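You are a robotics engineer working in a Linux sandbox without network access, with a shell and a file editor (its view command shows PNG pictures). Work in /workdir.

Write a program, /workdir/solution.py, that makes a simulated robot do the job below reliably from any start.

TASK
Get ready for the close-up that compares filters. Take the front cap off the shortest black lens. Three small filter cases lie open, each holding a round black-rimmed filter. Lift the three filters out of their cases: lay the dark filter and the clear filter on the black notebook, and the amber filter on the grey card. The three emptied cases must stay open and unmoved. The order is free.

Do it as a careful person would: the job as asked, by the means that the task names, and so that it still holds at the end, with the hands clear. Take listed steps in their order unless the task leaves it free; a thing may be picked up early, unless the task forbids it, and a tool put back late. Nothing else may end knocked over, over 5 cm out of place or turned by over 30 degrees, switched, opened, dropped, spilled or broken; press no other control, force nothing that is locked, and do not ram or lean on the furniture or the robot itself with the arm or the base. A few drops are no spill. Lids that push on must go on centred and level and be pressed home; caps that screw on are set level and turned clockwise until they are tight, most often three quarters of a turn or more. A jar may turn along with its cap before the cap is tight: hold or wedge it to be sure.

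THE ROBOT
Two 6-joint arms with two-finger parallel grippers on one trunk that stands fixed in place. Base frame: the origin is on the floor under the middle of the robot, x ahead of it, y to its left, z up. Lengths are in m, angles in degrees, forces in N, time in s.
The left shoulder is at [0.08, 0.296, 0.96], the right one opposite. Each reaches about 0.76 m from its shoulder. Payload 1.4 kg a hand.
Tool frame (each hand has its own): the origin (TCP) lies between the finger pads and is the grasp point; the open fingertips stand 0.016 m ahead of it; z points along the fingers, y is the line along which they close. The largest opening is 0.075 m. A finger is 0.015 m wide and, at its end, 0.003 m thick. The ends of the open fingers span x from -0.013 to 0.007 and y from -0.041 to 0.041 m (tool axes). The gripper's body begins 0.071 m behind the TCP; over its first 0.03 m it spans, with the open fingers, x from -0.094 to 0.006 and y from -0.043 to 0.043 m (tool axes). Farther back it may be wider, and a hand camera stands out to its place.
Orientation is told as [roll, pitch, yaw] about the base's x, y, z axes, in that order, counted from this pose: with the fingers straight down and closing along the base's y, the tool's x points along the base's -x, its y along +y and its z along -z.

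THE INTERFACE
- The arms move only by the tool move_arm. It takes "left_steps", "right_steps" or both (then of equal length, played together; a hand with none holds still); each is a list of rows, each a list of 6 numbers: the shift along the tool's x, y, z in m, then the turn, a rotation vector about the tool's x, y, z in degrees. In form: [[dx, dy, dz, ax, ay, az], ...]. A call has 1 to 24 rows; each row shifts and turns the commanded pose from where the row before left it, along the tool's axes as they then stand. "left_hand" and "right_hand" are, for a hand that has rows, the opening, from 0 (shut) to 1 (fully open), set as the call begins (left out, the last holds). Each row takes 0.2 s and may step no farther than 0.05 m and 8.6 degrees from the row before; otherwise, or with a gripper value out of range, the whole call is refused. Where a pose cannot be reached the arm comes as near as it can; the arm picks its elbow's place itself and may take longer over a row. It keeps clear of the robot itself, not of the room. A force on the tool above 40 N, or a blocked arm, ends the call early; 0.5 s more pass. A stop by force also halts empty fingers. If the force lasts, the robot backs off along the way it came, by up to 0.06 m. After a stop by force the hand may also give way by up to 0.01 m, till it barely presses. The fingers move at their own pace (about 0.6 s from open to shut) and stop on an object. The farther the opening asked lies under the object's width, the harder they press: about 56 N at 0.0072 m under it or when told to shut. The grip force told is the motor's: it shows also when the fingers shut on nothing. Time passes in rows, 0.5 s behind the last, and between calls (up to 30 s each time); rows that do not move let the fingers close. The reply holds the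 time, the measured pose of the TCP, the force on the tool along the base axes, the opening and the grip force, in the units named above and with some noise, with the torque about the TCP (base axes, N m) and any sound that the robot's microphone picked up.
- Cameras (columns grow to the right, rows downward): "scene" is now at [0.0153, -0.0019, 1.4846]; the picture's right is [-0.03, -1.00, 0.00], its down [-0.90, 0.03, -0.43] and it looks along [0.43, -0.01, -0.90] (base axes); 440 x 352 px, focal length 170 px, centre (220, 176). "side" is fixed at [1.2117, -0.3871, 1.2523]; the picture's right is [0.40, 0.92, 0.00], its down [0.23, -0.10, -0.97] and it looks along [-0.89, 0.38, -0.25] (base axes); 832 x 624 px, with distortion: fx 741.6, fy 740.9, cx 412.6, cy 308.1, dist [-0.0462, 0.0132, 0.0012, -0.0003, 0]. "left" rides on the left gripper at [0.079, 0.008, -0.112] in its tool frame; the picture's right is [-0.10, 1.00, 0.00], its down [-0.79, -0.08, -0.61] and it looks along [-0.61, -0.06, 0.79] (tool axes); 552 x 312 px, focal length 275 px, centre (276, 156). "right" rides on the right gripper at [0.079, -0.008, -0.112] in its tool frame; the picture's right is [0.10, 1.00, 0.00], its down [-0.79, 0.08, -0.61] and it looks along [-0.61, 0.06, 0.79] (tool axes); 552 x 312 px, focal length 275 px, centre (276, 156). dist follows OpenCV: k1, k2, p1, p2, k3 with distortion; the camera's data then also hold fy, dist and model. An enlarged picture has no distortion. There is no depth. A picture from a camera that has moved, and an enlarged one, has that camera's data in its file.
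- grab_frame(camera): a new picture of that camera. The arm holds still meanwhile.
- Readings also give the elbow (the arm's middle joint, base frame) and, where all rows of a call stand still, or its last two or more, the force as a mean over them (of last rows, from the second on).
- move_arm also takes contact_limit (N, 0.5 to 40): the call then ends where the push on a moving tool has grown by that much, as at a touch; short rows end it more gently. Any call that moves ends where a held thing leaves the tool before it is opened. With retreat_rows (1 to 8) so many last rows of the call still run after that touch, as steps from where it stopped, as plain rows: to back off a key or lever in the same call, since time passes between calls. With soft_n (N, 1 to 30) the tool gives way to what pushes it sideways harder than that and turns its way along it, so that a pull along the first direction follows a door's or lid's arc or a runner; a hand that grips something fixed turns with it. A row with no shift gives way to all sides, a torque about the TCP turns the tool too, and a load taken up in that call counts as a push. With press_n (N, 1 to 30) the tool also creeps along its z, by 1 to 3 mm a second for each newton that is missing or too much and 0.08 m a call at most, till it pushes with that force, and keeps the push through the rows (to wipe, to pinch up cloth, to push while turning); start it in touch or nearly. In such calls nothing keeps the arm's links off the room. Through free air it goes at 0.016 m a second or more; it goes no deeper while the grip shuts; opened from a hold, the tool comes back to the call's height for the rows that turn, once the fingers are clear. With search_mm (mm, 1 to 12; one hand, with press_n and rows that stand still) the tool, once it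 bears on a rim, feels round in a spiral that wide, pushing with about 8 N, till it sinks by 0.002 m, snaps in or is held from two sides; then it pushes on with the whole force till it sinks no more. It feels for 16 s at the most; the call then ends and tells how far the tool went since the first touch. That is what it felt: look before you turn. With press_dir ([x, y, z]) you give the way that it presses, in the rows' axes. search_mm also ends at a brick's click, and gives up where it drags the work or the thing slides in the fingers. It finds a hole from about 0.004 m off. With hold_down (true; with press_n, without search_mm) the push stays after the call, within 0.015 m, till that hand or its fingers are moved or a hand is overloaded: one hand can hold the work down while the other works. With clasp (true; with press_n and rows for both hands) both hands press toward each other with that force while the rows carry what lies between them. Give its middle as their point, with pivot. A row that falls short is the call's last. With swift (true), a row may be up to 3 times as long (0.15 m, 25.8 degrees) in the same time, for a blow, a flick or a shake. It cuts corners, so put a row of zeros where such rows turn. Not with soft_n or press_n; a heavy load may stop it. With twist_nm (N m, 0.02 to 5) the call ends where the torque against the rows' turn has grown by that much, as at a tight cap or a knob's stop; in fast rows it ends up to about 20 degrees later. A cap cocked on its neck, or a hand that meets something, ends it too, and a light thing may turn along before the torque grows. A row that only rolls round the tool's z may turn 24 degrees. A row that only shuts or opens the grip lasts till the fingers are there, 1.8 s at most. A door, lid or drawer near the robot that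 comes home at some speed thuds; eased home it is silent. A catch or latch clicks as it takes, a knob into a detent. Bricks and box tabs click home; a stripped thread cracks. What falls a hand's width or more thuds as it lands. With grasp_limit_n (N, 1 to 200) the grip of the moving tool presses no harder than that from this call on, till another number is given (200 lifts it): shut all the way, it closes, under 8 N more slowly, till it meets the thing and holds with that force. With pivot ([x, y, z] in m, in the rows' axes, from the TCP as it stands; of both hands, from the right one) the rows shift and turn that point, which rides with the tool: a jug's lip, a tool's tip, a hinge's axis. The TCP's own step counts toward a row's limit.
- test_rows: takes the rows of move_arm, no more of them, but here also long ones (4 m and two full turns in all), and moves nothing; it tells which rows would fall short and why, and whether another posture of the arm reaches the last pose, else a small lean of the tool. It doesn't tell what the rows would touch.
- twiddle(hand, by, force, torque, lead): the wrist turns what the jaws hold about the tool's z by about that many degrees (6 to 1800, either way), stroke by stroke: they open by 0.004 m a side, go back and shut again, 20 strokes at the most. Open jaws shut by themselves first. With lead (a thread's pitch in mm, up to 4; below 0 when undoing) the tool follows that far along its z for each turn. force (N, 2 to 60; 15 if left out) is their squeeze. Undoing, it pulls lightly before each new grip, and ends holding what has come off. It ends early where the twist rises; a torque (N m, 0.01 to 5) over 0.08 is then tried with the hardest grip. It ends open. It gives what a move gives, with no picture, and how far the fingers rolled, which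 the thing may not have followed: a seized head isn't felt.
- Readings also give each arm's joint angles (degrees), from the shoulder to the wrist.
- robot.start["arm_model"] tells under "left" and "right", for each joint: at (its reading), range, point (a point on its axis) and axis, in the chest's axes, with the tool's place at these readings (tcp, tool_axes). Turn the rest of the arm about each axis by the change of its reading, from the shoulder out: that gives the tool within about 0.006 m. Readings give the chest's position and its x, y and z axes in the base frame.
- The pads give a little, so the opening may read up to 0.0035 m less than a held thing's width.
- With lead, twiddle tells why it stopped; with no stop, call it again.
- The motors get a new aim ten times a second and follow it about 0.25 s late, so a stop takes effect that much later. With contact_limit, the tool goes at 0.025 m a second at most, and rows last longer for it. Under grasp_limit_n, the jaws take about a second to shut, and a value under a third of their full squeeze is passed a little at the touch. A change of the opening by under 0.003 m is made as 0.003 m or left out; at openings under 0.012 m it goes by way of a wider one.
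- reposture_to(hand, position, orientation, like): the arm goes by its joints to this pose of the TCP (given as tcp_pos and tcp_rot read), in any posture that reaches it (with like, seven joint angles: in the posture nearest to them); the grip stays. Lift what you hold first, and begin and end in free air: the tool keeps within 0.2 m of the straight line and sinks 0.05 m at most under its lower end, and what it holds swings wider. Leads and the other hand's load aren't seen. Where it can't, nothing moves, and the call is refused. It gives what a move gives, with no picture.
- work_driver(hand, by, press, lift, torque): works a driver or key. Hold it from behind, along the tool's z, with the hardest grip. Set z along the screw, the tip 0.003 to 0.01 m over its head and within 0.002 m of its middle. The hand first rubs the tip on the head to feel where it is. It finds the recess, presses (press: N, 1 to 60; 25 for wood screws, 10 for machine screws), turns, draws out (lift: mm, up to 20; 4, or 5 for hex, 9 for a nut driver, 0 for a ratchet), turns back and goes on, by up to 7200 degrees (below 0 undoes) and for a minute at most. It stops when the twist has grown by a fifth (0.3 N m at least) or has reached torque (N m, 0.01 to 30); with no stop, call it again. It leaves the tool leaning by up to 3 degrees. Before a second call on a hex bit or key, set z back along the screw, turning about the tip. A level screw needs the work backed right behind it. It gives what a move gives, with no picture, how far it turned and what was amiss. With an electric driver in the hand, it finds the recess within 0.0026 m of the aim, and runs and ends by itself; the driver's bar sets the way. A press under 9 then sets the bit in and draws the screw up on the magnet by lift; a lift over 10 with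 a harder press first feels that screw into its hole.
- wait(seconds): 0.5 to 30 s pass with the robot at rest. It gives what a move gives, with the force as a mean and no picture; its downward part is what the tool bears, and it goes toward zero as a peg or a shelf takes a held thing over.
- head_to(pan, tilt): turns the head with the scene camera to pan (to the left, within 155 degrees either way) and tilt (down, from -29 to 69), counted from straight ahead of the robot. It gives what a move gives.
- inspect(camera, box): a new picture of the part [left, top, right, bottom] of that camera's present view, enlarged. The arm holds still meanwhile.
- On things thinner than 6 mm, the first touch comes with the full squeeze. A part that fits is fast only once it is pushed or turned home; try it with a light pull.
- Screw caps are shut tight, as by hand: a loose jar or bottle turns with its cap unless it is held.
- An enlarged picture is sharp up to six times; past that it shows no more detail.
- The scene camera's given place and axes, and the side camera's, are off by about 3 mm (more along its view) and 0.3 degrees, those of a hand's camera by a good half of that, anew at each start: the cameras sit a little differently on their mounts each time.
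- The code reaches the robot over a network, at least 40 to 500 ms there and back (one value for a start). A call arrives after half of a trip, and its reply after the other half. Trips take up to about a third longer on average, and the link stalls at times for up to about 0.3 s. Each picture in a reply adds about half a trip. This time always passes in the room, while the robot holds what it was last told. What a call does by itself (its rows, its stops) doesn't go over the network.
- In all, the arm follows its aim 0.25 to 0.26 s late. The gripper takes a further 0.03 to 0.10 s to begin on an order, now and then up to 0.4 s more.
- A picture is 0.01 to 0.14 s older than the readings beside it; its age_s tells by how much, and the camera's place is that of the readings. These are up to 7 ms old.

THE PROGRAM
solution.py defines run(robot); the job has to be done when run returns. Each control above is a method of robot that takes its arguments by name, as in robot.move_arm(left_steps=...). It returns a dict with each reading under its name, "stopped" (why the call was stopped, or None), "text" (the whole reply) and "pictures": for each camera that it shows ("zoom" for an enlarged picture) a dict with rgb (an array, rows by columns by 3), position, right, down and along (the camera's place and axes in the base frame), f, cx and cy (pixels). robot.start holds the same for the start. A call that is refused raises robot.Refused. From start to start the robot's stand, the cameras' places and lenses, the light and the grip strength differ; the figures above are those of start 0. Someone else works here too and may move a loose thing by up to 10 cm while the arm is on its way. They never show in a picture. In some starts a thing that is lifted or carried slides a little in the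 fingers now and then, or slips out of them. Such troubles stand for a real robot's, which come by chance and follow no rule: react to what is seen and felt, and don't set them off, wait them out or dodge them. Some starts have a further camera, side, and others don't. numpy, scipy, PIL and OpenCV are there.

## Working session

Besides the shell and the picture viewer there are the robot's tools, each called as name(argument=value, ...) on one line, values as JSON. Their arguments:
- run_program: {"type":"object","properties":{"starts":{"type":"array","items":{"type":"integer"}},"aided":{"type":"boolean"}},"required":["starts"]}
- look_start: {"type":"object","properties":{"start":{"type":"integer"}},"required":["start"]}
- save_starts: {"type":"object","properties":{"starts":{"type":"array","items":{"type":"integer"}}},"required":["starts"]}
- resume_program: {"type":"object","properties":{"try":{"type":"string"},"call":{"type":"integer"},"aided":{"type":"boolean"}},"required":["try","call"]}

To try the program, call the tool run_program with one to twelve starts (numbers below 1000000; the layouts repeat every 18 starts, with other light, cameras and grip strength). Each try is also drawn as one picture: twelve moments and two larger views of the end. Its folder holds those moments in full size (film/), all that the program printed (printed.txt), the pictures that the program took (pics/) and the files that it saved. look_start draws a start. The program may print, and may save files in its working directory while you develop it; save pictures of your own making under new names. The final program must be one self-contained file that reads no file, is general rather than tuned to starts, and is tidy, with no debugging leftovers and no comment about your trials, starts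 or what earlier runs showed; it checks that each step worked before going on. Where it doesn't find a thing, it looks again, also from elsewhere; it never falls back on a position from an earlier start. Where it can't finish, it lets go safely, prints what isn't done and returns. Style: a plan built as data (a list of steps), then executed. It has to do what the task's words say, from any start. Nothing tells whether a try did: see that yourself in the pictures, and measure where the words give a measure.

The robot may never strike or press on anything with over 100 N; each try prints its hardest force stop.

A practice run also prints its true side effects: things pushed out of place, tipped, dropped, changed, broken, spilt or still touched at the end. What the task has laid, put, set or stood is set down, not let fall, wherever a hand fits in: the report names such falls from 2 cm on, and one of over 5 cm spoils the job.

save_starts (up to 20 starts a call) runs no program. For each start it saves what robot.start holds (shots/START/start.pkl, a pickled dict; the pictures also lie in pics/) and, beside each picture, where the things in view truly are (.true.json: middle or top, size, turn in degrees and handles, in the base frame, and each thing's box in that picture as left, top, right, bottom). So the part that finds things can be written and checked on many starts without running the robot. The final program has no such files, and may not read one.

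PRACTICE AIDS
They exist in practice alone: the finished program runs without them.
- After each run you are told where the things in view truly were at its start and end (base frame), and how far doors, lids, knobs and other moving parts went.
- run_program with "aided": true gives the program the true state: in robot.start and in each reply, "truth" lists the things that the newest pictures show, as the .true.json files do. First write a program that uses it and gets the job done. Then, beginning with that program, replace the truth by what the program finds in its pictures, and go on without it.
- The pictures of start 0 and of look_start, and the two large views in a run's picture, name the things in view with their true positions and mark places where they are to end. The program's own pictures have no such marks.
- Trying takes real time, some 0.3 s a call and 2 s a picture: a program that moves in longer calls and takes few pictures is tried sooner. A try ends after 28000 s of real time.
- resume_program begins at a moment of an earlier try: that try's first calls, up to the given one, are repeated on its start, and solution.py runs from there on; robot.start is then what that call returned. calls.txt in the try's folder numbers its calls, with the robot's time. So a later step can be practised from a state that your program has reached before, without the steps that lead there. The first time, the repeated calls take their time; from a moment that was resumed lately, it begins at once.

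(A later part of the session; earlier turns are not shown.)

```bash
cd /workdir; wc -l dev/p1.py dev/p2.py dev/p3.py; cat dev/p1.py
```

```text
  540 dev/p1.py
  230 dev/p2.py
  575 dev/p3.py
 1345 total
"""Uncap the short lens and lay the three filters out on the notebook and the grey card.

The head camera maps the table. A hand then fits the thing's outline in its own camera, steers
by that fit until its fingertips straddle the rim, carries the thing low and sets it down by
touch. A new map checks every step, and whatever is not in its place is fetched again.
"""
import itertools
from contextlib import suppress
from dataclasses import dataclass, field, replace
from typing import Callable

import cv2
import numpy as np

MM = 1e-3
DEG = np.pi / 180
UP = np.array([0.0, 0.0, 1.0])
LEVEL = np.eye(3)


# ---------------------------------------------------------------------------- geometry

def turn(vector):
    return cv2.Rodrigues(np.array(vector, float))[0]


def turn_vector(matrix):
    return cv2.Rodrigues(matrix)[0].ravel()


def tilt_of(rot):
    """The smallest rotation that takes the vertical to the z axis of rot."""
    axis = np.cross(UP, rot[:, 2])
    return turn(axis / np.sinc(np.arctan2(np.linalg.norm(axis), rot[2, 2]) / np.pi))


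def hand_rot(yaw, lean):
    """Tool axes with the fingers leaning forward from straight down, heading along yaw."""
    return turn(UP * yaw) @ turn([0, -lean, 0]) @ np.diag([-1.0, 1.0, -1.0])


def apart(a, b):
    return float(np.linalg.norm((np.asarray(a) - b)[:2]))


def lathe(*rings):
    """Corners of a convex turned solid from its (radius, height) pairs in mm."""
    a = np.linspace(0, 2 * np.pi, 48, endpoint=False)
    return MM * np.vstack([np.c_[r * np.cos(a), r * np.sin(a), np.full(len(a), z)] for r, z in rings])


def block(xs, ys, zs):
    """Corners of a box from its limits in mm."""
    return MM * np.array(list(itertools.product(xs, ys, zs)), float)


def hull_of(pixels):
    """Corner order, side lengths and outward normals of the convex hull of picture points."""
    order = cv2.convexHull(pixels.astype(np.float32), returnPoints=False)[:, 0]
    sides = np.roll(pixels[order], -1, 0) - pixels[order]
    lengths = np.linalg.norm(sides, axis=1) + 1e-9
    return order, lengths, np.c_[sides[:, 1], -sides[:, 0]] / lengths[:, None]


def depth_in(pixels, corners):
    """How far each picture point lies inside the hull of the corners (negative outside)."""
    order, _, normals = hull_of(corners)
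    return ((corners[order] * normals).sum(1) - pixels @ normals.T).min(1)


# ---------------------------------------------------------------------------- shapes

@dataclass(eq=False)
class Shape:
    """Convex solids standing on z = 0.

    ledge is the height at which a thing laid on it, or a fingertip beside its disc, comes to rest;
    opening is how wide the fingers go round the disc; usable tells which of its outline is sharp.
    """
    solids: list
    ledge: float = 0.0
    opening: float = 0.0
    usable: Callable = None

    @property
    def top(self):
        return max(solid[:, 2].max() for solid in self.solids)


DISC_RADIUS, DISC_HEIGHT = 30.2 * MM, 7.3 * MM
LENS_RADIUS = 38 * MM
CASE_PAD = (75.6 * MM, 67.6 * MM)
CASE_FLOOR = np.array([0.95, 1.12, 1.85])
CASE_LABEL = block((43, 116), (-33, 10), (2, 8))

OPEN_CASE = Shape([block((-39, 118), (-36, 36), (0, 11))], 6.3 * MM)
CASED_FILTER = Shape([block((-37.8, 37.8), (-33.8, 33.8), (1.85, 3)), lathe((34.4, 3), (34.4, 5.9)),
                      lathe((30.2, 5), (30.2, 10.3))], 5.9 * MM, 65 * MM,
                     lambda rim: (rim[:, 0] > -36 * MM) | (abs(rim[:, 1]) > 12 * MM))
CAPPED_LENS = Shape([lathe((33.5, 0), (33.5, 14)), lathe((31, 14), (36.6, 23), (36.6, 44)),
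                     lathe((36.9, 44.5), (36.9, 53.6)), lathe((35.2, 53), (35.2, 58), (34.3, 59.8)),
                     lathe((32.4, 59), (32.4, 63)), lathe((30, 63), (30, 66.9), (27.5, 69))], 63 * MM, 63 * MM)
BARREL = Shape(CAPPED_LENS.solids[:-1], usable=lambda rim: rim[:, 2] < 56 * MM)
EMPTY_CASE = Shape(CASED_FILTER.solids[:-1], usable=CASED_FILTER.usable)
FILLED = {EMPTY_CASE: CASED_FILTER, BARREL: CAPPED_LENS}
LOOSE_FILTER = Shape([lathe((29, 0), (30.2, 2), (30.2, 7.3))], 0.0, 70 * MM)
LOOSE_CAP = Shape([lathe((28.5, 0), (30, 2), (30, 5.9), (27.5, 8))], 0.0, 70 * MM)
BOARDS = {"notebook": Shape([block((-105, 105), (-75, 75), (0, 13))], 13 * MM),
          "grey card": Shape([block((-65, 65), (-50, 50), (0, 2))], 2 * MM)}

DARK, CLEAR, AMBER, CAP = "dark filter", "clear filter", "amber filter", "front cap"
FILTERS = (DARK, CLEAR, AMBER)

# The hand in its tool frame. TIP lies midway between the lowest corners of the leaning fingers.
TIP = np.array([4.5, 0, 15.4]) * MM
FULL_OPENING = 75 * MM
PAD_REACH = 2.8 * MM  # resting fingers leave TIP this far above what they rest on
FINGER_END = MM * np.array([[4.5, 0, 15.4], [-6.4, 0, 15.5], [-29.3, 0, -10.4], [4.5, 0, -10.4],
                            [4.5, 2.76, 15.4], [4.5, 7.38, -10.4]]) - TIP
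FINGER_ROOT = np.vstack([FINGER_END[[2, 3, 5]], block((-64, 5), (0, 14), (-40,)) - TIP,
                         block((-64, 5), (0, 28), (-70, -58)) - TIP])
HAND_BODY = block((-100, 6), (-60, 60), (-105, -62)) - TIP
HAND_CAMERA = MM * np.array([[x, y, z] for x, z in ((82, -136), (100, -125), (90, -107), (72, -119))
                             for y in (-20, 20)]) - TIP


def both_fingers(part, opening):
    return [(part + [0, opening / 2, 0]) * [1, side, 1] for side in (1, -1)]


HAND_POINTS = np.array([a + share * (b - a)
                        for solid in both_fingers(FINGER_ROOT, LOOSE_FILTER.opening) + [HAND_BODY, HAND_CAMERA]
                        for a, b in itertools.combinations(solid, 2) for share in np.linspace(0, 1, 5)])


@dataclass(eq=False)
class Thing:
    """A shape at a pose: pos is the middle of its foot. A disc's seat is the case or lens under it."""
    shape: Shape
    pos: np.ndarray
    rot: np.ndarray = field(default_factory=lambda: LEVEL)
    seat: "Thing" = None

    def moved(self, swing, start, end):
        """The thing and its seat, turned about the point start, which then goes to end."""
        return Thing(self.shape, end + swing @ (self.pos - start), swing @ self.rot,
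                     self.seat and self.seat.moved(swing, start, end))

    @property
    def corners(self):
        return np.vstack(self.shape.solids) @ self.rot.T + self.pos

    @property
    def face(self):
        return self.pos + self.rot[:, 2] * self.shape.top

    @property
    def top(self):
        return self.corners[:, 2].max()

    @property
    def yaw(self):
        return np.arctan2(self.rot[1, 0], self.rot[0, 0])

    def seated(self):
        """The disc and its seat as one thing, the disc sitting right in it."""
        return Thing(FILLED[self.seat.shape], self.seat.pos, self.seat.rot)

    def inside(self, points):
        """How far points lie within the footprint, seen from above (negative outside)."""
        return depth_in(np.atleast_2d(points)[:, :2], self.corners[:, :2])


# ---------------------------------------------------------------------------- pictures

class View:
    """A picture with its pinhole camera."""

    def __init__(self, rgb, eye, axes, f, centre):
        self.rgb, self.eye, self.axes, self.f, self.centre = rgb, eye, axes, f, centre
        self.size = np.array(rgb.shape[1::-1])

    @classmethod
    def of(cls, picture):
        return cls(np.asarray(picture["rgb"], np.float32), np.array(picture["position"], float),
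                   np.array([picture["right"], picture["down"], picture["along"]], float),
                   float(picture["f"]), np.array([picture["cx"], picture["cy"]], float) - 0.5)

    def project(self, points):
        local = (points - self.eye) @ self.axes.T
        return self.centre + self.f * local[..., :2] / np.maximum(local[..., 2:], 5 * MM)

    def scale(self, point):
        """Pixels a metre at that point."""
        return self.f / max((point - self.eye) @ self.axes[2], 5 * MM)

    def margin(self, pixels):
        return np.minimum(pixels, self.size - 1 - pixels).min(-1)

    def box_round(self, points):
        """The part of the picture that holds the points, or None if they are out of view."""
        pixels = self.project(points)
        low, high = np.maximum(pixels.min(0), 0), np.minimum(pixels.max(0), self.size)
        return [int(v) for v in (*low, *high)] if (high - low).min() > 12 else None

    def edge_image(self, point, on_black=False):
        """Brightness in which black things stand out from their ground, without thin glints."""
        width = int(round(MM * self.scale(point))) | 1
        image = np.log(self.rgb.sum(2) + 20) if on_black else self.rgb[..., 0] - 0.3 * self.rgb[..., 2]
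        return cv2.morphologyEx(image, cv2.MORPH_OPEN, np.ones((width, width), np.uint8))


def sample(image, pixels):
    pixels = np.asarray(pixels, np.float32)
    flat = pixels.reshape(len(pixels), -1, 2)
    values = cv2.remap(image, flat[..., 0], flat[..., 1], cv2.INTER_LINEAR, borderMode=cv2.BORDER_REPLICATE)
    return values.reshape(pixels.shape[:-1] + image.shape[2:])


def paint(image, pixels, value):
    cv2.fillConvexPoly(image, cv2.convexHull(np.clip(pixels, -3e4, 3e4).astype(np.int32)), value)


class Outline:
    """Fits the outline of dark solids to the edges in a picture.

    Parts of it may be covered by hidden solids, which stay put, and by riders, which move with it.
    """

    def __init__(self, view, image, solids, hidden=(), usable=None, riders=()):
        self.view, self.image, self.solids, self.usable, self.riders = view, image, solids, usable, riders
        self.hidden = [view.project(solid) for solid in hidden]

    def points(self, rot, pos, spacing=1.5 * MM, occluded=True):
        """Points on the visible outline, in the solids' frame, with their normals in the picture."""
        view, scale = self.view, self.view.scale(pos)
        flat = [view.project(solid @ rot.T + pos) for solid in (*self.solids, *self.riders)]
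        points, normals = [], []
        for solid, own in zip(self.solids, flat):
            order, lengths, outward = hull_of(own)
            ends = np.cumsum(lengths)
            along = np.linspace(0, ends[-1], min(int(ends[-1] / (spacing * scale)), 600) + 3)[1:-1]
            side = np.searchsorted(ends, along)
            share = ((ends[side] - along) / lengths[side])[:, None]
            rim = share * solid[order[side]] + (1 - share) * solid[np.roll(order, -1)[side]]
            pixels = view.project(rim @ rot.T + pos)
            keep = view.margin(pixels) > 3
            for other in flat:
                if other is not own:
                    keep &= depth_in(pixels, other) < 0
            for other in self.hidden if occluded else ():
                keep &= depth_in(pixels, other) < -1.5 * MM * scale
            if self.usable:
                keep &= self.usable(rim)
            points.append(rim[keep])
            normals.append(outward[side][keep])
        return np.vstack(points), np.vstack(normals)

    def slide(self, rot, pos, reach):
        """The position within reach, across the view, at which the outline meets the most edge."""
        view, scale = self.view, self.view.scale(pos)
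        points, normals = self.points(rot, pos, 3 * MM, occluded=False)
        if len(points) < 10:
            return pos
        smooth = cv2.GaussianBlur(self.image, (0, 0), max(1.0, MM * scale))
        gradient = np.dstack([cv2.Sobel(smooth, cv2.CV_32F, *order) for order in ((1, 0), (0, 1))])
        gradient /= np.linalg.norm(gradient, axis=2, keepdims=True) + 0.4 * np.percentile(abs(gradient), 98) + 1e-6
        for other in self.hidden:
            paint(gradient, other, (0, 0))
        steps = np.arange(-reach, reach + MM / 2, MM)
        shifts = np.array(list(itertools.product(steps, steps)))
        met = sample(gradient, view.project(points @ rot.T + pos) + shifts[:, None] * scale)
        return pos + shifts[np.argmax((met * normals).sum((1, 2)))] @ view.axes[:2]

    @staticmethod
    def edges(image, pixels, normals, reach):
        """Distance along each normal to the best dark-to-light step, and that step's strength."""
        steps = np.arange(-np.ceil(reach) - 1, np.ceil(reach) + 1.1, 0.5)
        profile = sample(image, pixels[:, None] + steps[:, None] * normals[:, None])
        slope, steps = profile[:, 2:] - profile[:, :-2], steps[1:-1]
        best = np.argmax((slope * np.exp(-0.5 * (steps / reach) ** 2))[:, 1:-1], 1) + 1
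        before, peak, after = (slope[np.arange(len(best)), best + k] for k in (-1, 0, 1))
        fine = np.clip(0.5 * (before - after) / np.minimum(before - 2 * peak + after, -1e-6), -1, 1)
        return steps[best] + 0.5 * fine, np.where((peak >= before) & (peak >= after), np.maximum(peak, 0), 0)

    def fit(self, rot, pos, spread, reaches, start=(0, 0, 0)):
        """Refine a pose whose shift and turn are uncertain by spread, beginning with the shift start.

        Returns rot, pos and the share of the outline that lies on an edge.
        """
        view, scale, spread = self.view, self.view.scale(pos), np.asarray(spread, float)
        image = cv2.GaussianBlur(self.image, (0, 0), max(0.7, 0.25 * MM * scale))
        moved, support = np.r_[start, 0.0, 0.0, 0.0], 0.0
        for reach in reaches:
            now_rot, now_pos = turn(moved[3:]) @ rot, pos + moved[:3]
            points, normals = self.points(now_rot, now_pos)
            if len(points) < 20:
                return rot, pos, 0.0
            arms = points @ now_rot.T
            pixels = view.project(arms + now_pos)
            offsets, strength = self.edges(image, pixels, normals, max(reach * MM * scale, 2.0))
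            weights = np.clip(strength / (0.6 * np.percentile(strength, 75) + 1e-6), 0, 1) ** 2
            shift = np.stack([((view.project(arms + now_pos + 1e-5 * axis) - pixels) * normals).sum(1)
                              for axis in np.eye(3)], 1) / 1e-5
            jacobian = np.c_[shift, np.cross(arms, shift)]
            noise, step = max(reach * MM * scale / 3, 0.5), np.zeros(6)
            for _ in range(5):
                miss = (offsets - jacobian @ step) / noise
                trust = weights / (1 + miss ** 2) / (2 * noise) ** 2
                step = np.linalg.solve(jacobian.T @ (jacobian * trust[:, None]) + np.diag(spread ** -2),
                                       jacobian.T @ (trust * offsets) - moved / spread ** 2)
            moved += step
            support = float(np.mean((abs(miss) < 2) & (weights > 0.1)))
        return turn(moved[3:]) @ rot, pos + moved[:3], support

    def search(self, rot, pos, spread, reach):
        """The best fit within reach. Shadows and glass draw edges side by side, so it begins at several."""
        rot, found, support = self.fit(rot, pos, spread, (5, 4, 3, 2, 1.5, 1, 1), self.slide(rot, pos, reach) - pos)
        ray = (found - self.view.eye) / np.linalg.norm(found - self.view.eye)
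        nudges = np.vstack([2 * MM * self.view.axes[:2], 7 * MM * ray])
        return max([(rot, found, support)] + [self.fit(rot, pos, spread, (2.5, 2, 1.5, 1, 1), found - pos + nudge)
                                              for nudge in (*nudges, *-nudges)], key=lambda fit: fit[2])


def against_wood(rgb):
    """The picture's colours relative to the table's wood, which undoes exposure and colour cast."""
    small = rgb[::3, ::3].reshape(-1, 3)
    wood = (small[:, 0] > 1.35 * small[:, 2]) & (small[:, 0] > 70)
    if wood.sum() < 50:
        return rgb / np.float32([200, 165, 95])
    lit = small[wood][:, 0] >= np.percentile(small[wood][:, 0], 30)
    return rgb / np.median(small[wood][lit], 0)


def lightness(relative):
    return relative[..., :2].mean(-1)


def greyness(relative):
    """About 0 on wood, lit or shaded, and about 0.75 on white, grey or black."""
    return np.log((relative[..., 2] + 0.03) / (relative[..., 0] + 0.03))


def is_wood(relative):
    return (greyness(relative) < 0.36) & (lightness(relative) > 0.2)


def disc_kinds(face, ground):
    """Which discs may show this colour when they lie on a ground of that colour."""
    if lightness(face) < min(0.25, 0.55 * lightness(ground)):
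        return DARK, CAP
    return (AMBER,) if greyness(face) < greyness(ground) - 0.33 else (CLEAR,)


# ---------------------------------------------------------------------------- the table's map

def band(distance, low, high):
    """Weights that average over the region where the distance lies between low and high."""
    region = (distance > low) & (distance < high)
    return region / max(region.sum(), 1)


class TableMap(View):
    """Pictures from one viewpoint, redrawn as the table seen from above at 1 mm a pixel.

    Only the wood and what it encloses counts as known; the rest is floor or out of view.
    """

    NEAR, FAR, HALF_WIDTH = 0.30, 0.78, 0.63
    COARSE = 3

    def __init__(self, views, height, hidden=()):
        self.height = height
        eye = views[0].eye
        rows, columns = round((self.FAR - self.NEAR) / MM), round(2 * self.HALF_WIDTH / MM)
        super().__init__(np.ones((rows, columns, 3), np.float32), eye,
                         np.array([[0, -1.0, 0], [-1.0, 0, 0], [0, 0, -1.0]]), (eye[2] - height) / MM,
                         np.array([self.HALF_WIDTH - eye[1], self.FAR - eye[0]]) / MM)
        self.ground = self.point(np.stack(np.meshgrid(np.arange(columns), np.arange(rows)), -1))
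        best = np.zeros((rows, columns))
        for view in views:
            seen = np.ones(view.rgb.shape[:2], np.float32)
            for outline in hidden:
                paint(seen, outline, 0)
            pixels = view.project(self.ground)
            margin = view.margin(pixels) * (sample(seen, pixels) > 0.99)
            better = margin > best
            self.rgb[better] = sample(against_wood(view.rgb), pixels)[better]
            best[better] = margin[better]
        self.smooth = cv2.GaussianBlur(self.rgb, (0, 0), 1.0)
        self.wood = is_wood(self.smooth)
        _, regions = cv2.connectedComponents(np.pad(np.uint8(~self.wood | (best <= 0)), 1, constant_values=1))
        self.known = (best > 0) & (regions != regions[0, 0])[1:-1, 1:-1]

    def align(self, view):
        """The view with its camera turned until its wood agrees best with this map's."""
        known = self.known[::6, ::6]
        points, signs = self.ground[::6, ::6][known], np.where(self.wood[::6, ::6][known], 0.0, 1.0)
        other = cv2.GaussianBlur(np.float32(~is_wood(against_wood(view.rgb))), (0, 0), 2.0)

        def turned(swing):
            return View(view.rgb, view.eye, view.axes @ turn(swing), view.f, view.centre)

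        def agreement(swing):
            pixels = turned(swing).project(points)
            seen = view.margin(pixels) > 0
            return np.corrcoef(sample(other, pixels[seen]), signs[seen])[0, 1]

        best = np.zeros(3)
        for step in np.array([3, 1, 0.3]) * DEG:
            best = max(best + step * np.array(list(itertools.product(range(-2, 3), repeat=3))), key=agreement)
        dbg("  align", best / DEG, round(agreement(best), 2))  #DBG
        return turned(best)

    def point(self, pixels, above=0.0):
        """The point at that height over the table which shows at these pixels."""
        rays = np.concatenate([(pixels - self.centre) / self.f, np.ones(np.shape(pixels)[:-1] + (1,))], -1)
        return self.eye + rays @ self.axes * (self.eye[2] - self.height - above)

    def evidence(self, mask, ignore=()):
        """A mask at coarse scale: +1 where it holds, -1 where not, 0 where nothing can be told."""
        signed = np.where(mask, 1, -1).astype(np.float32) * self.known
        for solid in ignore:
            paint(signed, self.project(solid), 0)
        return cv2.resize(signed, None, fx=1 / self.COARSE, fy=1 / self.COARSE, interpolation=cv2.INTER_AREA)

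    def match(self, shape, layers, yaws, radius, count):
        """Best poses of a pattern. layers(x, y) pairs evidence with weights in the shape's frame."""
        above = shape.top / 2
        steps = np.arange(-radius, radius + MM, self.COARSE * MM)
        steps = (steps - steps.mean()) * (self.eye[2] - self.height - above) / (self.eye[2] - self.height)
        x, y = np.meshgrid(-steps, -steps, indexing="ij")
        scores = []
        for yaw in yaws:
            parts = layers(x * np.cos(yaw) + y * np.sin(yaw), y * np.cos(yaw) - x * np.sin(yaw))
            scores.append(sum(cv2.filter2D(evidence, -1, np.float32(weights), borderType=cv2.BORDER_CONSTANT)
                              for evidence, weights in parts))
        best, which = np.max(scores, 0), np.argmax(scores, 0)
        found = []
        for _ in range(count):
            row, column = np.unravel_index(np.argmax(best), best.shape)
            pos = self.point((np.array([column, row]) + 0.5) * self.COARSE - 0.5, above) - above * UP
            found.append((float(best[row, column]), Thing(shape, pos, turn(UP * yaws[which[row, column]]))))
            cv2.circle(best, (int(column), int(row)), 60 // self.COARSE, -1, -1)
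        return found

    def refine(self, thing, reach=0.0):
        """The thing moved on the table to where its outline fits best, and how well it fits."""
        outline = Outline(self, self.rgb[..., 0] - 0.15 * self.rgb[..., 2], thing.shape.solids)
        pos = outline.slide(thing.rot, thing.pos, reach) if reach else thing.pos
        rot, pos, support = outline.fit(thing.rot, pos, [4 * MM] * 2 + [1e-5] * 3 + [4 * DEG], (3, 3, 2))
        return Thing(thing.shape, pos, rot), support

    def find_board(self, name, ignore):
        shape, light = BOARDS[name], lightness(self.smooth)
        shade = light < 0.5 if name == "notebook" else (light > 0.22) & (light < 1.05)
        inside, other = self.evidence(~self.wood & shade), self.evidence(~self.wood, ignore)
        half = shape.solids[0].max(0)

        def layers(x, y):
            out = np.maximum(abs(x) - half[0], abs(y) - half[1])
            return [(inside, 0.3 * band(out, -1, 0)),
                    (other, 0.3 * band(out, -10 * MM, 0) - 0.4 * band(out, 0, 10 * MM))]

        (score, board), = self.match(shape, layers, np.arange(-88, 92, 4) * DEG, 0.15, 1)
        dbg("  board", name, round(score, 2))  #DBG
        return board if score > 0.55 else None

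    def find_cases(self):
        light = lightness(self.smooth)
        black = self.evidence(~self.wood & (light < 0.36))
        white = self.evidence(~self.wood & (light > 0.42))
        low, high = CASE_LABEL.min(0), CASE_LABEL.max(0)

        def layers(x, y):
            out = np.maximum(abs(x) - CASE_PAD[0] / 2, abs(y) - CASE_PAD[1] / 2)
            pad = np.maximum(out, DISC_RADIUS - np.hypot(x, y))
            label = np.maximum(np.maximum(low[0] - x, x - high[0]), np.maximum(low[1] - y, y - high[1]))
            return [(black, 0.4 * band(pad, -1, 0) - 0.25 * band(out, 3 * MM, 11 * MM)),
                    (white, 0.25 * band(label, -1, 0) - 0.1 * band(label, 3 * MM, 11 * MM))]

        cases = []
        for score, rough in self.match(CASED_FILTER, layers, np.arange(-180, 180, 6) * DEG, 0.135, len(FILTERS)):
            dbg("  case", round(score, 2))  #DBG
            if score > 0.5:
                fine, support = self.refine(rough)
                case = fine if support > 0.4 else rough
                cases.append(Thing(OPEN_CASE, case.pos, case.rot))
        return cases

    def find_lens(self, ignore):
        """The short lens; a taller one does not fit its silhouette."""
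        black = self.evidence(~self.wood & (lightness(self.smooth) < 0.3), ignore)
        pixels = (np.argwhere(np.ones_like(black))[:, ::-1] + 0.5) * self.COARSE - 0.5
        best = 0.5, None
        for _, blob in self.match(CAPPED_LENS, lambda x, y: [(black, band(np.hypot(x, y), -1, LENS_RADIUS))],
                                  [0.0], 0.05, 3):
            lens = Thing(CAPPED_LENS, self.refine(blob, 25 * MM)[0].pos)
            depth = depth_in(pixels, self.project(lens.corners))
            score = black.ravel() @ (0.6 * band(depth, 0, np.inf) - 0.4 * band(depth, -12, -3))
            dbg("  lens", round(score, 2))  #DBG
            best = max(best, (score, lens), key=lambda pair: pair[0])
        return best[1]

    def find_rims(self):
        """Pixels on which a black rim of a filter's size is centred."""
        light = cv2.GaussianBlur(np.log(lightness(self.rgb) + 0.02), (0, 0), 0.8)
        light[~self.known] = np.nan
        pad, step = 45, 2
        padded = np.pad(light, pad, constant_values=np.nan)

        def at(radius, angle):
            row, column = pad + round(radius * np.sin(angle)), pad + round(radius * np.cos(angle))
            return padded[row:row + len(light):step, column:column + light.shape[1]:step]

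        contrast = [np.mean([(at(35, a) + at(37, a) - at(28, a) - at(29, a)) / 2
                             for a in (sector + np.array([-7.5, 0, 7.5])) * DEG], 0)
                    for sector in np.arange(0, 360, 22.5)]
        score = np.float32(np.sort(np.nan_to_num(contrast), 0)[2:9].mean(0))
        rims = []
        while score.max() > 0.28 and len(rims) < 10:
            row, column = np.unravel_index(np.argmax(score), score.shape)
            rims.append(np.array([column, row], float) * step)
            dbg("  rim", round(float(score.max()), 2), self.point(rims[-1])[:2] / MM)  #DBG
            cv2.circle(score, (int(column), int(row)), 25 // step, -1, -1)
        return rims

    def colour(self, pixel, inner, outer):
        """The middling colour of an annulus round a pixel; its radii are in mm."""
        a = np.arange(0, 360, 7.5) * DEG
        ring = pixel + np.linspace(inner, outer, 8)[:, None, None] * np.c_[np.cos(a), np.sin(a)]
        return np.median(sample(self.rgb, ring).reshape(-1, 3), 0)

    def bare_spots(self):
        """Points of the table with room for a disc and the fingers, well away from its front edge."""
        room = cv2.distanceTransform(np.pad(np.uint8(self.wood & self.known), 1), cv2.DIST_L2, 5)[1:-1, 1:-1] * MM
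        x = self.ground[..., 0]
        beyond = np.where(~self.known & (x < self.NEAR + 0.13), x, self.NEAR).max(0)
        front = np.percentile(beyond[abs(self.ground[0, :, 1]) < 0.4], 80)
        return self.ground[::10, ::10][((room > DISC_RADIUS + 18 * MM) & (x > front + 85 * MM))[::10, ::10]]
```

```bash
cd /workdir; cat dev/dbg.py; cat dev/p2.py
```

```text
import pickle  #DBG
LOG, TAG, SIGHTS = [], [""], []  #DBG
np.set_printoptions(suppress=True, precision=1, linewidth=200, floatmode="fixed")  #DBG
LINES = []  #DBG
def dbg(*a):  #DBG
    LINES.append(f"[{len(LOG)}] " + " ".join(str(x) for x in a))  #DBG
def dump():  #DBG
    pickle.dump(LOG, open("log.pkl", "wb"))  #DBG
    pickle.dump(SIGHTS, open("sights.pkl", "wb"))  #DBG
    open("dbg.txt", "w").write("\n".join(LINES) + "\n")  #DBG
def state(arm, tag):  #DBG
    r, t = arm.pose()  #DBG
    dbg(tag, "w", arm.width, arm.read("finger_force"), "tip", t / MM, "lag", (t - arm.aim[1]) / MM, "F", arm.read("ft_force"))  #DBG


# ---------------------------------------------------------------------------- the robot

TABLE_HEIGHT = 0.90
TRAVEL_HEIGHT = TABLE_HEIGHT + 0.10
GRIP_FORCE, CAP_FORCE, BARREL_FORCE = 6.0, 14.0, 35.0
DISC_GRIP = 2 * DISC_RADIUS - 8 * MM


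class Trouble(Exception):
    """Something did not go as it should."""


class Rig:
    """The robot's controls, its latest readings and its arms."""

    def __init__(self, robot):
        self.robot, self.readings = robot, robot.start
        self.arms = [Arm(self, "left", 1), Arm(self, "right", -1)]

    def call(self, control, **arguments):
        try:
            reply = getattr(self.robot, control)(**arguments)
        except self.robot.Refused as refusal:
            raise Trouble(f"{control} was refused: {refusal}") from refusal
        if "left_tcp_pos" in reply:
            self.readings = reply
        LOG.append((control, arguments, reply, TAG[0]))  #DBG
        return reply

    def picture(self, camera):
        return View.of(self.call("grab_frame", camera=camera)["pictures"][camera])

    def zoom(self, camera, box):
        return View.of(self.call("inspect", camera=camera, box=box)["pictures"]["zoom"])


class Chain:
    """The joints of one arm, to tell beforehand which poses it reaches and how it gives way."""

    STIFFNESS = np.array([80.0, 80.0, 80.0, 10.0, 10.0, 10.0])

    def __init__(self, model, chest):
        self.moving = moving = np.linalg.norm(model["axis"], axis=1) > 0.5
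        self.angles, self.limits = (np.array(model[key])[moving] * DEG for key in ("at", "range"))
        self.points = np.array(model["point"])[moving] + chest
        self.axes = np.array([axis / np.linalg.norm(axis) for axis in np.array(model["axis"])[moving]])
        self.rot = turn(turn_vector(np.array(model["tool_axes"]).T))
        self.tip = np.array(model["tcp"]) + chest + self.rot @ TIP

    def forward(self, changes):
        rot, shift, axes, points = LEVEL, np.zeros(3), [], []
        for axis, point, change in zip(self.axes, self.points, changes):
            axes.append(rot @ axis)
            points.append(rot @ point + shift)
            rot = rot @ turn(axis * change)
            shift = points[-1] - rot @ point
        tip = rot @ self.tip + shift
        return rot @ self.rot, tip, np.c_[np.cross(axes, tip - points), axes].T

    def slack(self, rot, tip):
        """How far the joints stay from their limits at that pose; negative if it is out of reach."""
        changes = np.zeros(len(self.angles))
        for _ in range(25):
            now_rot, now_tip, jacobian = self.forward(changes)
            error = np.r_[tip - now_tip, turn_vector(rot @ now_rot.T)]
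            if np.linalg.norm(error) < 0.5 * MM:
                angles = self.angles + changes
                return float(np.minimum(angles - self.limits[:, 0], self.limits[:, 1] - angles).min())
            step = np.linalg.solve(jacobian.T @ jacobian + 1e-5 * np.eye(len(changes)), jacobian.T @ error)
            changes += step * min(1.0, 0.4 / abs(step).max())
        return -1.0

    def reaches(self, rot, tip, margin=6 * DEG):
        return self.slack(rot, tip) > margin

    def leaned(self, rot, tip):
        """That pose, leaning further forward if the wrist cannot point down so steeply there."""
        rots = (rot @ turn([0, -more, 0]) for more in np.arange(0, 41, 4) * DEG)
        return next((each for each in rots if self.reaches(each, tip, 10 * DEG)), rot), tip

    def give(self, angles, force):
        """The shift and turn of the hand under a force on TIP, at these joint readings."""
        jacobian = self.forward(np.array(angles)[self.moving] * DEG - self.angles)[2]
        return np.split(jacobian @ (force @ jacobian[:3] / self.STIFFNESS), 2)


class Arm:
    """One arm. A pose is the tool's axes and the place of TIP, as the motors read them.

    The readings are some degrees and millimetres off. tilt and offset tell how the room showed
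    in them when the hand camera last fitted something level.
    """

    def __init__(self, rig, side, sign):
        self.rig, self.side, self.sign = rig, side, sign
        self.chain = Chain(rig.robot.start["arm_model"][side], rig.robot.start["chest position"])
        self.aim = rot, tip = self.pose()
        view = View.of(rig.robot.start["pictures"][side])
        self.camera = View(view.rgb, (view.eye - tip) @ rot, view.axes @ rot, view.f, view.centre)
        self.mount_errors = []
        self.tilt, self.offset = LEVEL, np.zeros(3)

    def read(self, name):
        return self.rig.readings[f"{self.side}_{name}"]

    def pose(self):
        roll, pitch, yaw = np.array(self.read("tcp_rot")) * DEG
        rot = turn(UP * yaw) @ turn([0, pitch, 0]) @ turn([roll, 0, 0]) @ hand_rot(0, 0)
        return rot, self.read("tcp_pos") + rot @ TIP

    @property
    def tip(self):
        return self.pose()[1]

    @property
    def width(self):
        return self.read("gripper_width")

    @property
    def eye(self):
        rot, tip = self.pose()
        return tip + rot @ self.camera.eye

    def holds_disc(self):
        return -5 * MM < self.width - 2 * DISC_RADIUS < 1.2 * MM and self.read("finger_force") > 1.5

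    def play(self, rows, **options):
        """Send the rows. After a stop or a row out of reach the robot aims where the hand is."""
        for first in range(0, len(rows), 24):
            reply = self.rig.call("move_arm", **{f"{self.side}_steps": rows[first:first + 24]}, **options)
            if reply["stopped"] or "out of reach" in reply["text"]:
                short, self.aim = np.linalg.norm(self.tip - self.aim[1]), self.pose()
                dbg("SHORT", round(short / MM), reply["stopped"])  #DBG
                if reply["stopped"] or short > 25 * MM:
                    raise Trouble(f"the {self.side} arm stopped: {reply['stopped'] or 'out of reach'}")
                return

    def move(self, *poses, pace=35 * MM):
        """Aim along straight legs, each eased in and out, at no more than pace a row."""
        rows = []
        for end_rot, end_tip in poses:
            start_rot, start_tip = rot, tip = self.aim
            swing = turn_vector(end_rot @ start_rot.T)
            length = max(np.linalg.norm(end_tip - start_tip) / pace, np.linalg.norm(swing) / (8 * DEG))
            count = 1 + int(np.pi / 2 * length)
            for share in (1 - np.cos(np.arange(1, count + 1) * np.pi / count)) / 2:
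                next_rot, next_tip = turn(swing * share) @ start_rot, start_tip + share * (end_tip - start_tip)
                shift = next_tip - next_rot @ TIP - (tip - rot @ TIP)
                rows.append(np.r_[shift @ rot, turn_vector(rot.T @ next_rot) / DEG].tolist())
                rot, tip = next_rot, next_tip
            self.aim = end_rot, end_tip
        self.play(rows)

    def shift(self, by, pace=12 * MM):
        self.move((self.aim[0], self.aim[1] + by), pace=pace)

    def relax(self):
        """Aim where the hand is, so that it stops pressing and friction holds it."""
        self.move(self.pose())

    def push(self, rot, tip, force):
        """Aim beyond a pose so that the hand, if it is held there, exerts just that force."""
        shift, swing = self.chain.give(self.read("joint angles"), force)
        self.move((turn(swing) @ rot, tip + shift), pace=5 * MM)

    def sink_to(self, rot, tip):
        """Come to a pose from above and from one side, so that friction and play act alike each time."""
        now_rot, now_tip = self.pose()
        rot, tip = rot @ now_rot.T @ self.aim[0], self.aim[1] + tip - now_tip
        aside = turn(rot @ [1.5 * DEG, 0, 1.5 * DEG]) @ rot, tip + 18 * MM * UP - 8 * MM * rot[:, 1]
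        self.move(aside, (rot, tip + 14 * MM * UP), (rot, tip), pace=8 * MM)

    def touch_down(self, floor, normal, beyond):
        """Lower the hand until it stalls, as is expected with TIP at the floor point, or is so far beyond."""
        gaps = [(self.tip - floor) @ normal]
        while gaps[-1] > -beyond and len(gaps) < 30:
            self.shift(-normal * np.clip(gaps[-1] - 10 * MM, 3 * MM, 40 * MM))
            gaps.append((self.tip - floor) @ normal)
            state(self, f"   down {gaps[-1] / MM:.1f}")  #DBG
            steps = 2 if gaps[-1] < 3 * MM else 3
            if len(gaps) > steps + 1 and gaps[-1 - steps] - gaps[-1] < steps * 0.6 * MM:
                return

    def grip(self, opening, force=GRIP_FORCE):
        self.play([[0.0] * 6], **{f"{self.side}_hand": min(opening / FULL_OPENING, 1.0)}, grasp_limit_n=force)

    def let_go(self):
        """Open just enough to free what is held, and lift the fingers clear of it."""
        self.relax()
        if self.read("finger_force") > 1.5:
            self.grip(self.width + 8 * MM)
        self.shift(UP * 28 * MM)

    def rise(self):
        """Straight up to where the hand passes over everything."""
        rot, tip = self.pose()
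        self.move(self.chain.leaned(rot, tip + UP * max(TRAVEL_HEIGHT - tip[2], 0)), pace=25 * MM)

    def park(self):
        """Beside the table and out of the head camera's view."""
        place = np.array([0.26, self.sign * 0.52, TRAVEL_HEIGHT + 0.01])
        for _ in range(3):
            if apart(self.tip, place) > 30 * MM:
                with suppress(Trouble):
                    self.rise()
                    self.move((hand_rot(self.sign * 45 * DEG, 20 * DEG), place))

    def own_solids(self):
        """The parts of the hand that its camera sees."""
        rot, tip = self.pose()
        solids = both_fingers(FINGER_END, self.width) + both_fingers(FINGER_ROOT, self.width) + [HAND_BODY]
        return [solid @ rot.T + tip for solid in solids]

    def look_at(self, points):
        """An enlarged picture of the points and of the fingertips, which tell where the camera sits."""
        rot, tip = self.pose()
        ends = both_fingers(block((-8, 4), (0, 12), (-18, 6)), self.width)
        view = self.rig.zoom(self.side, self.camera.box_round(np.vstack([(points - tip) @ rot] + ends)))
        fingers = Outline(view, view.edge_image(tip), both_fingers(FINGER_END, self.width),
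                          usable=lambda rim: rim[:, 2] > -16 * MM)
        _, pos, support = fingers.fit(rot, fingers.slide(rot, tip, 5 * MM), [3 * MM] * 3 + [1e-5] * 3,
                                      (3, 2, 1.5, 1, 1))
        if support > 0.65:
            self.mount_errors.append((pos - tip) @ rot)
        dbg("   fingers", (pos - tip) @ rot / MM, round(support, 2))  #DBG
        if self.mount_errors:
            view.eye = view.eye - rot @ np.median(self.mount_errors, 0)
        return view
```

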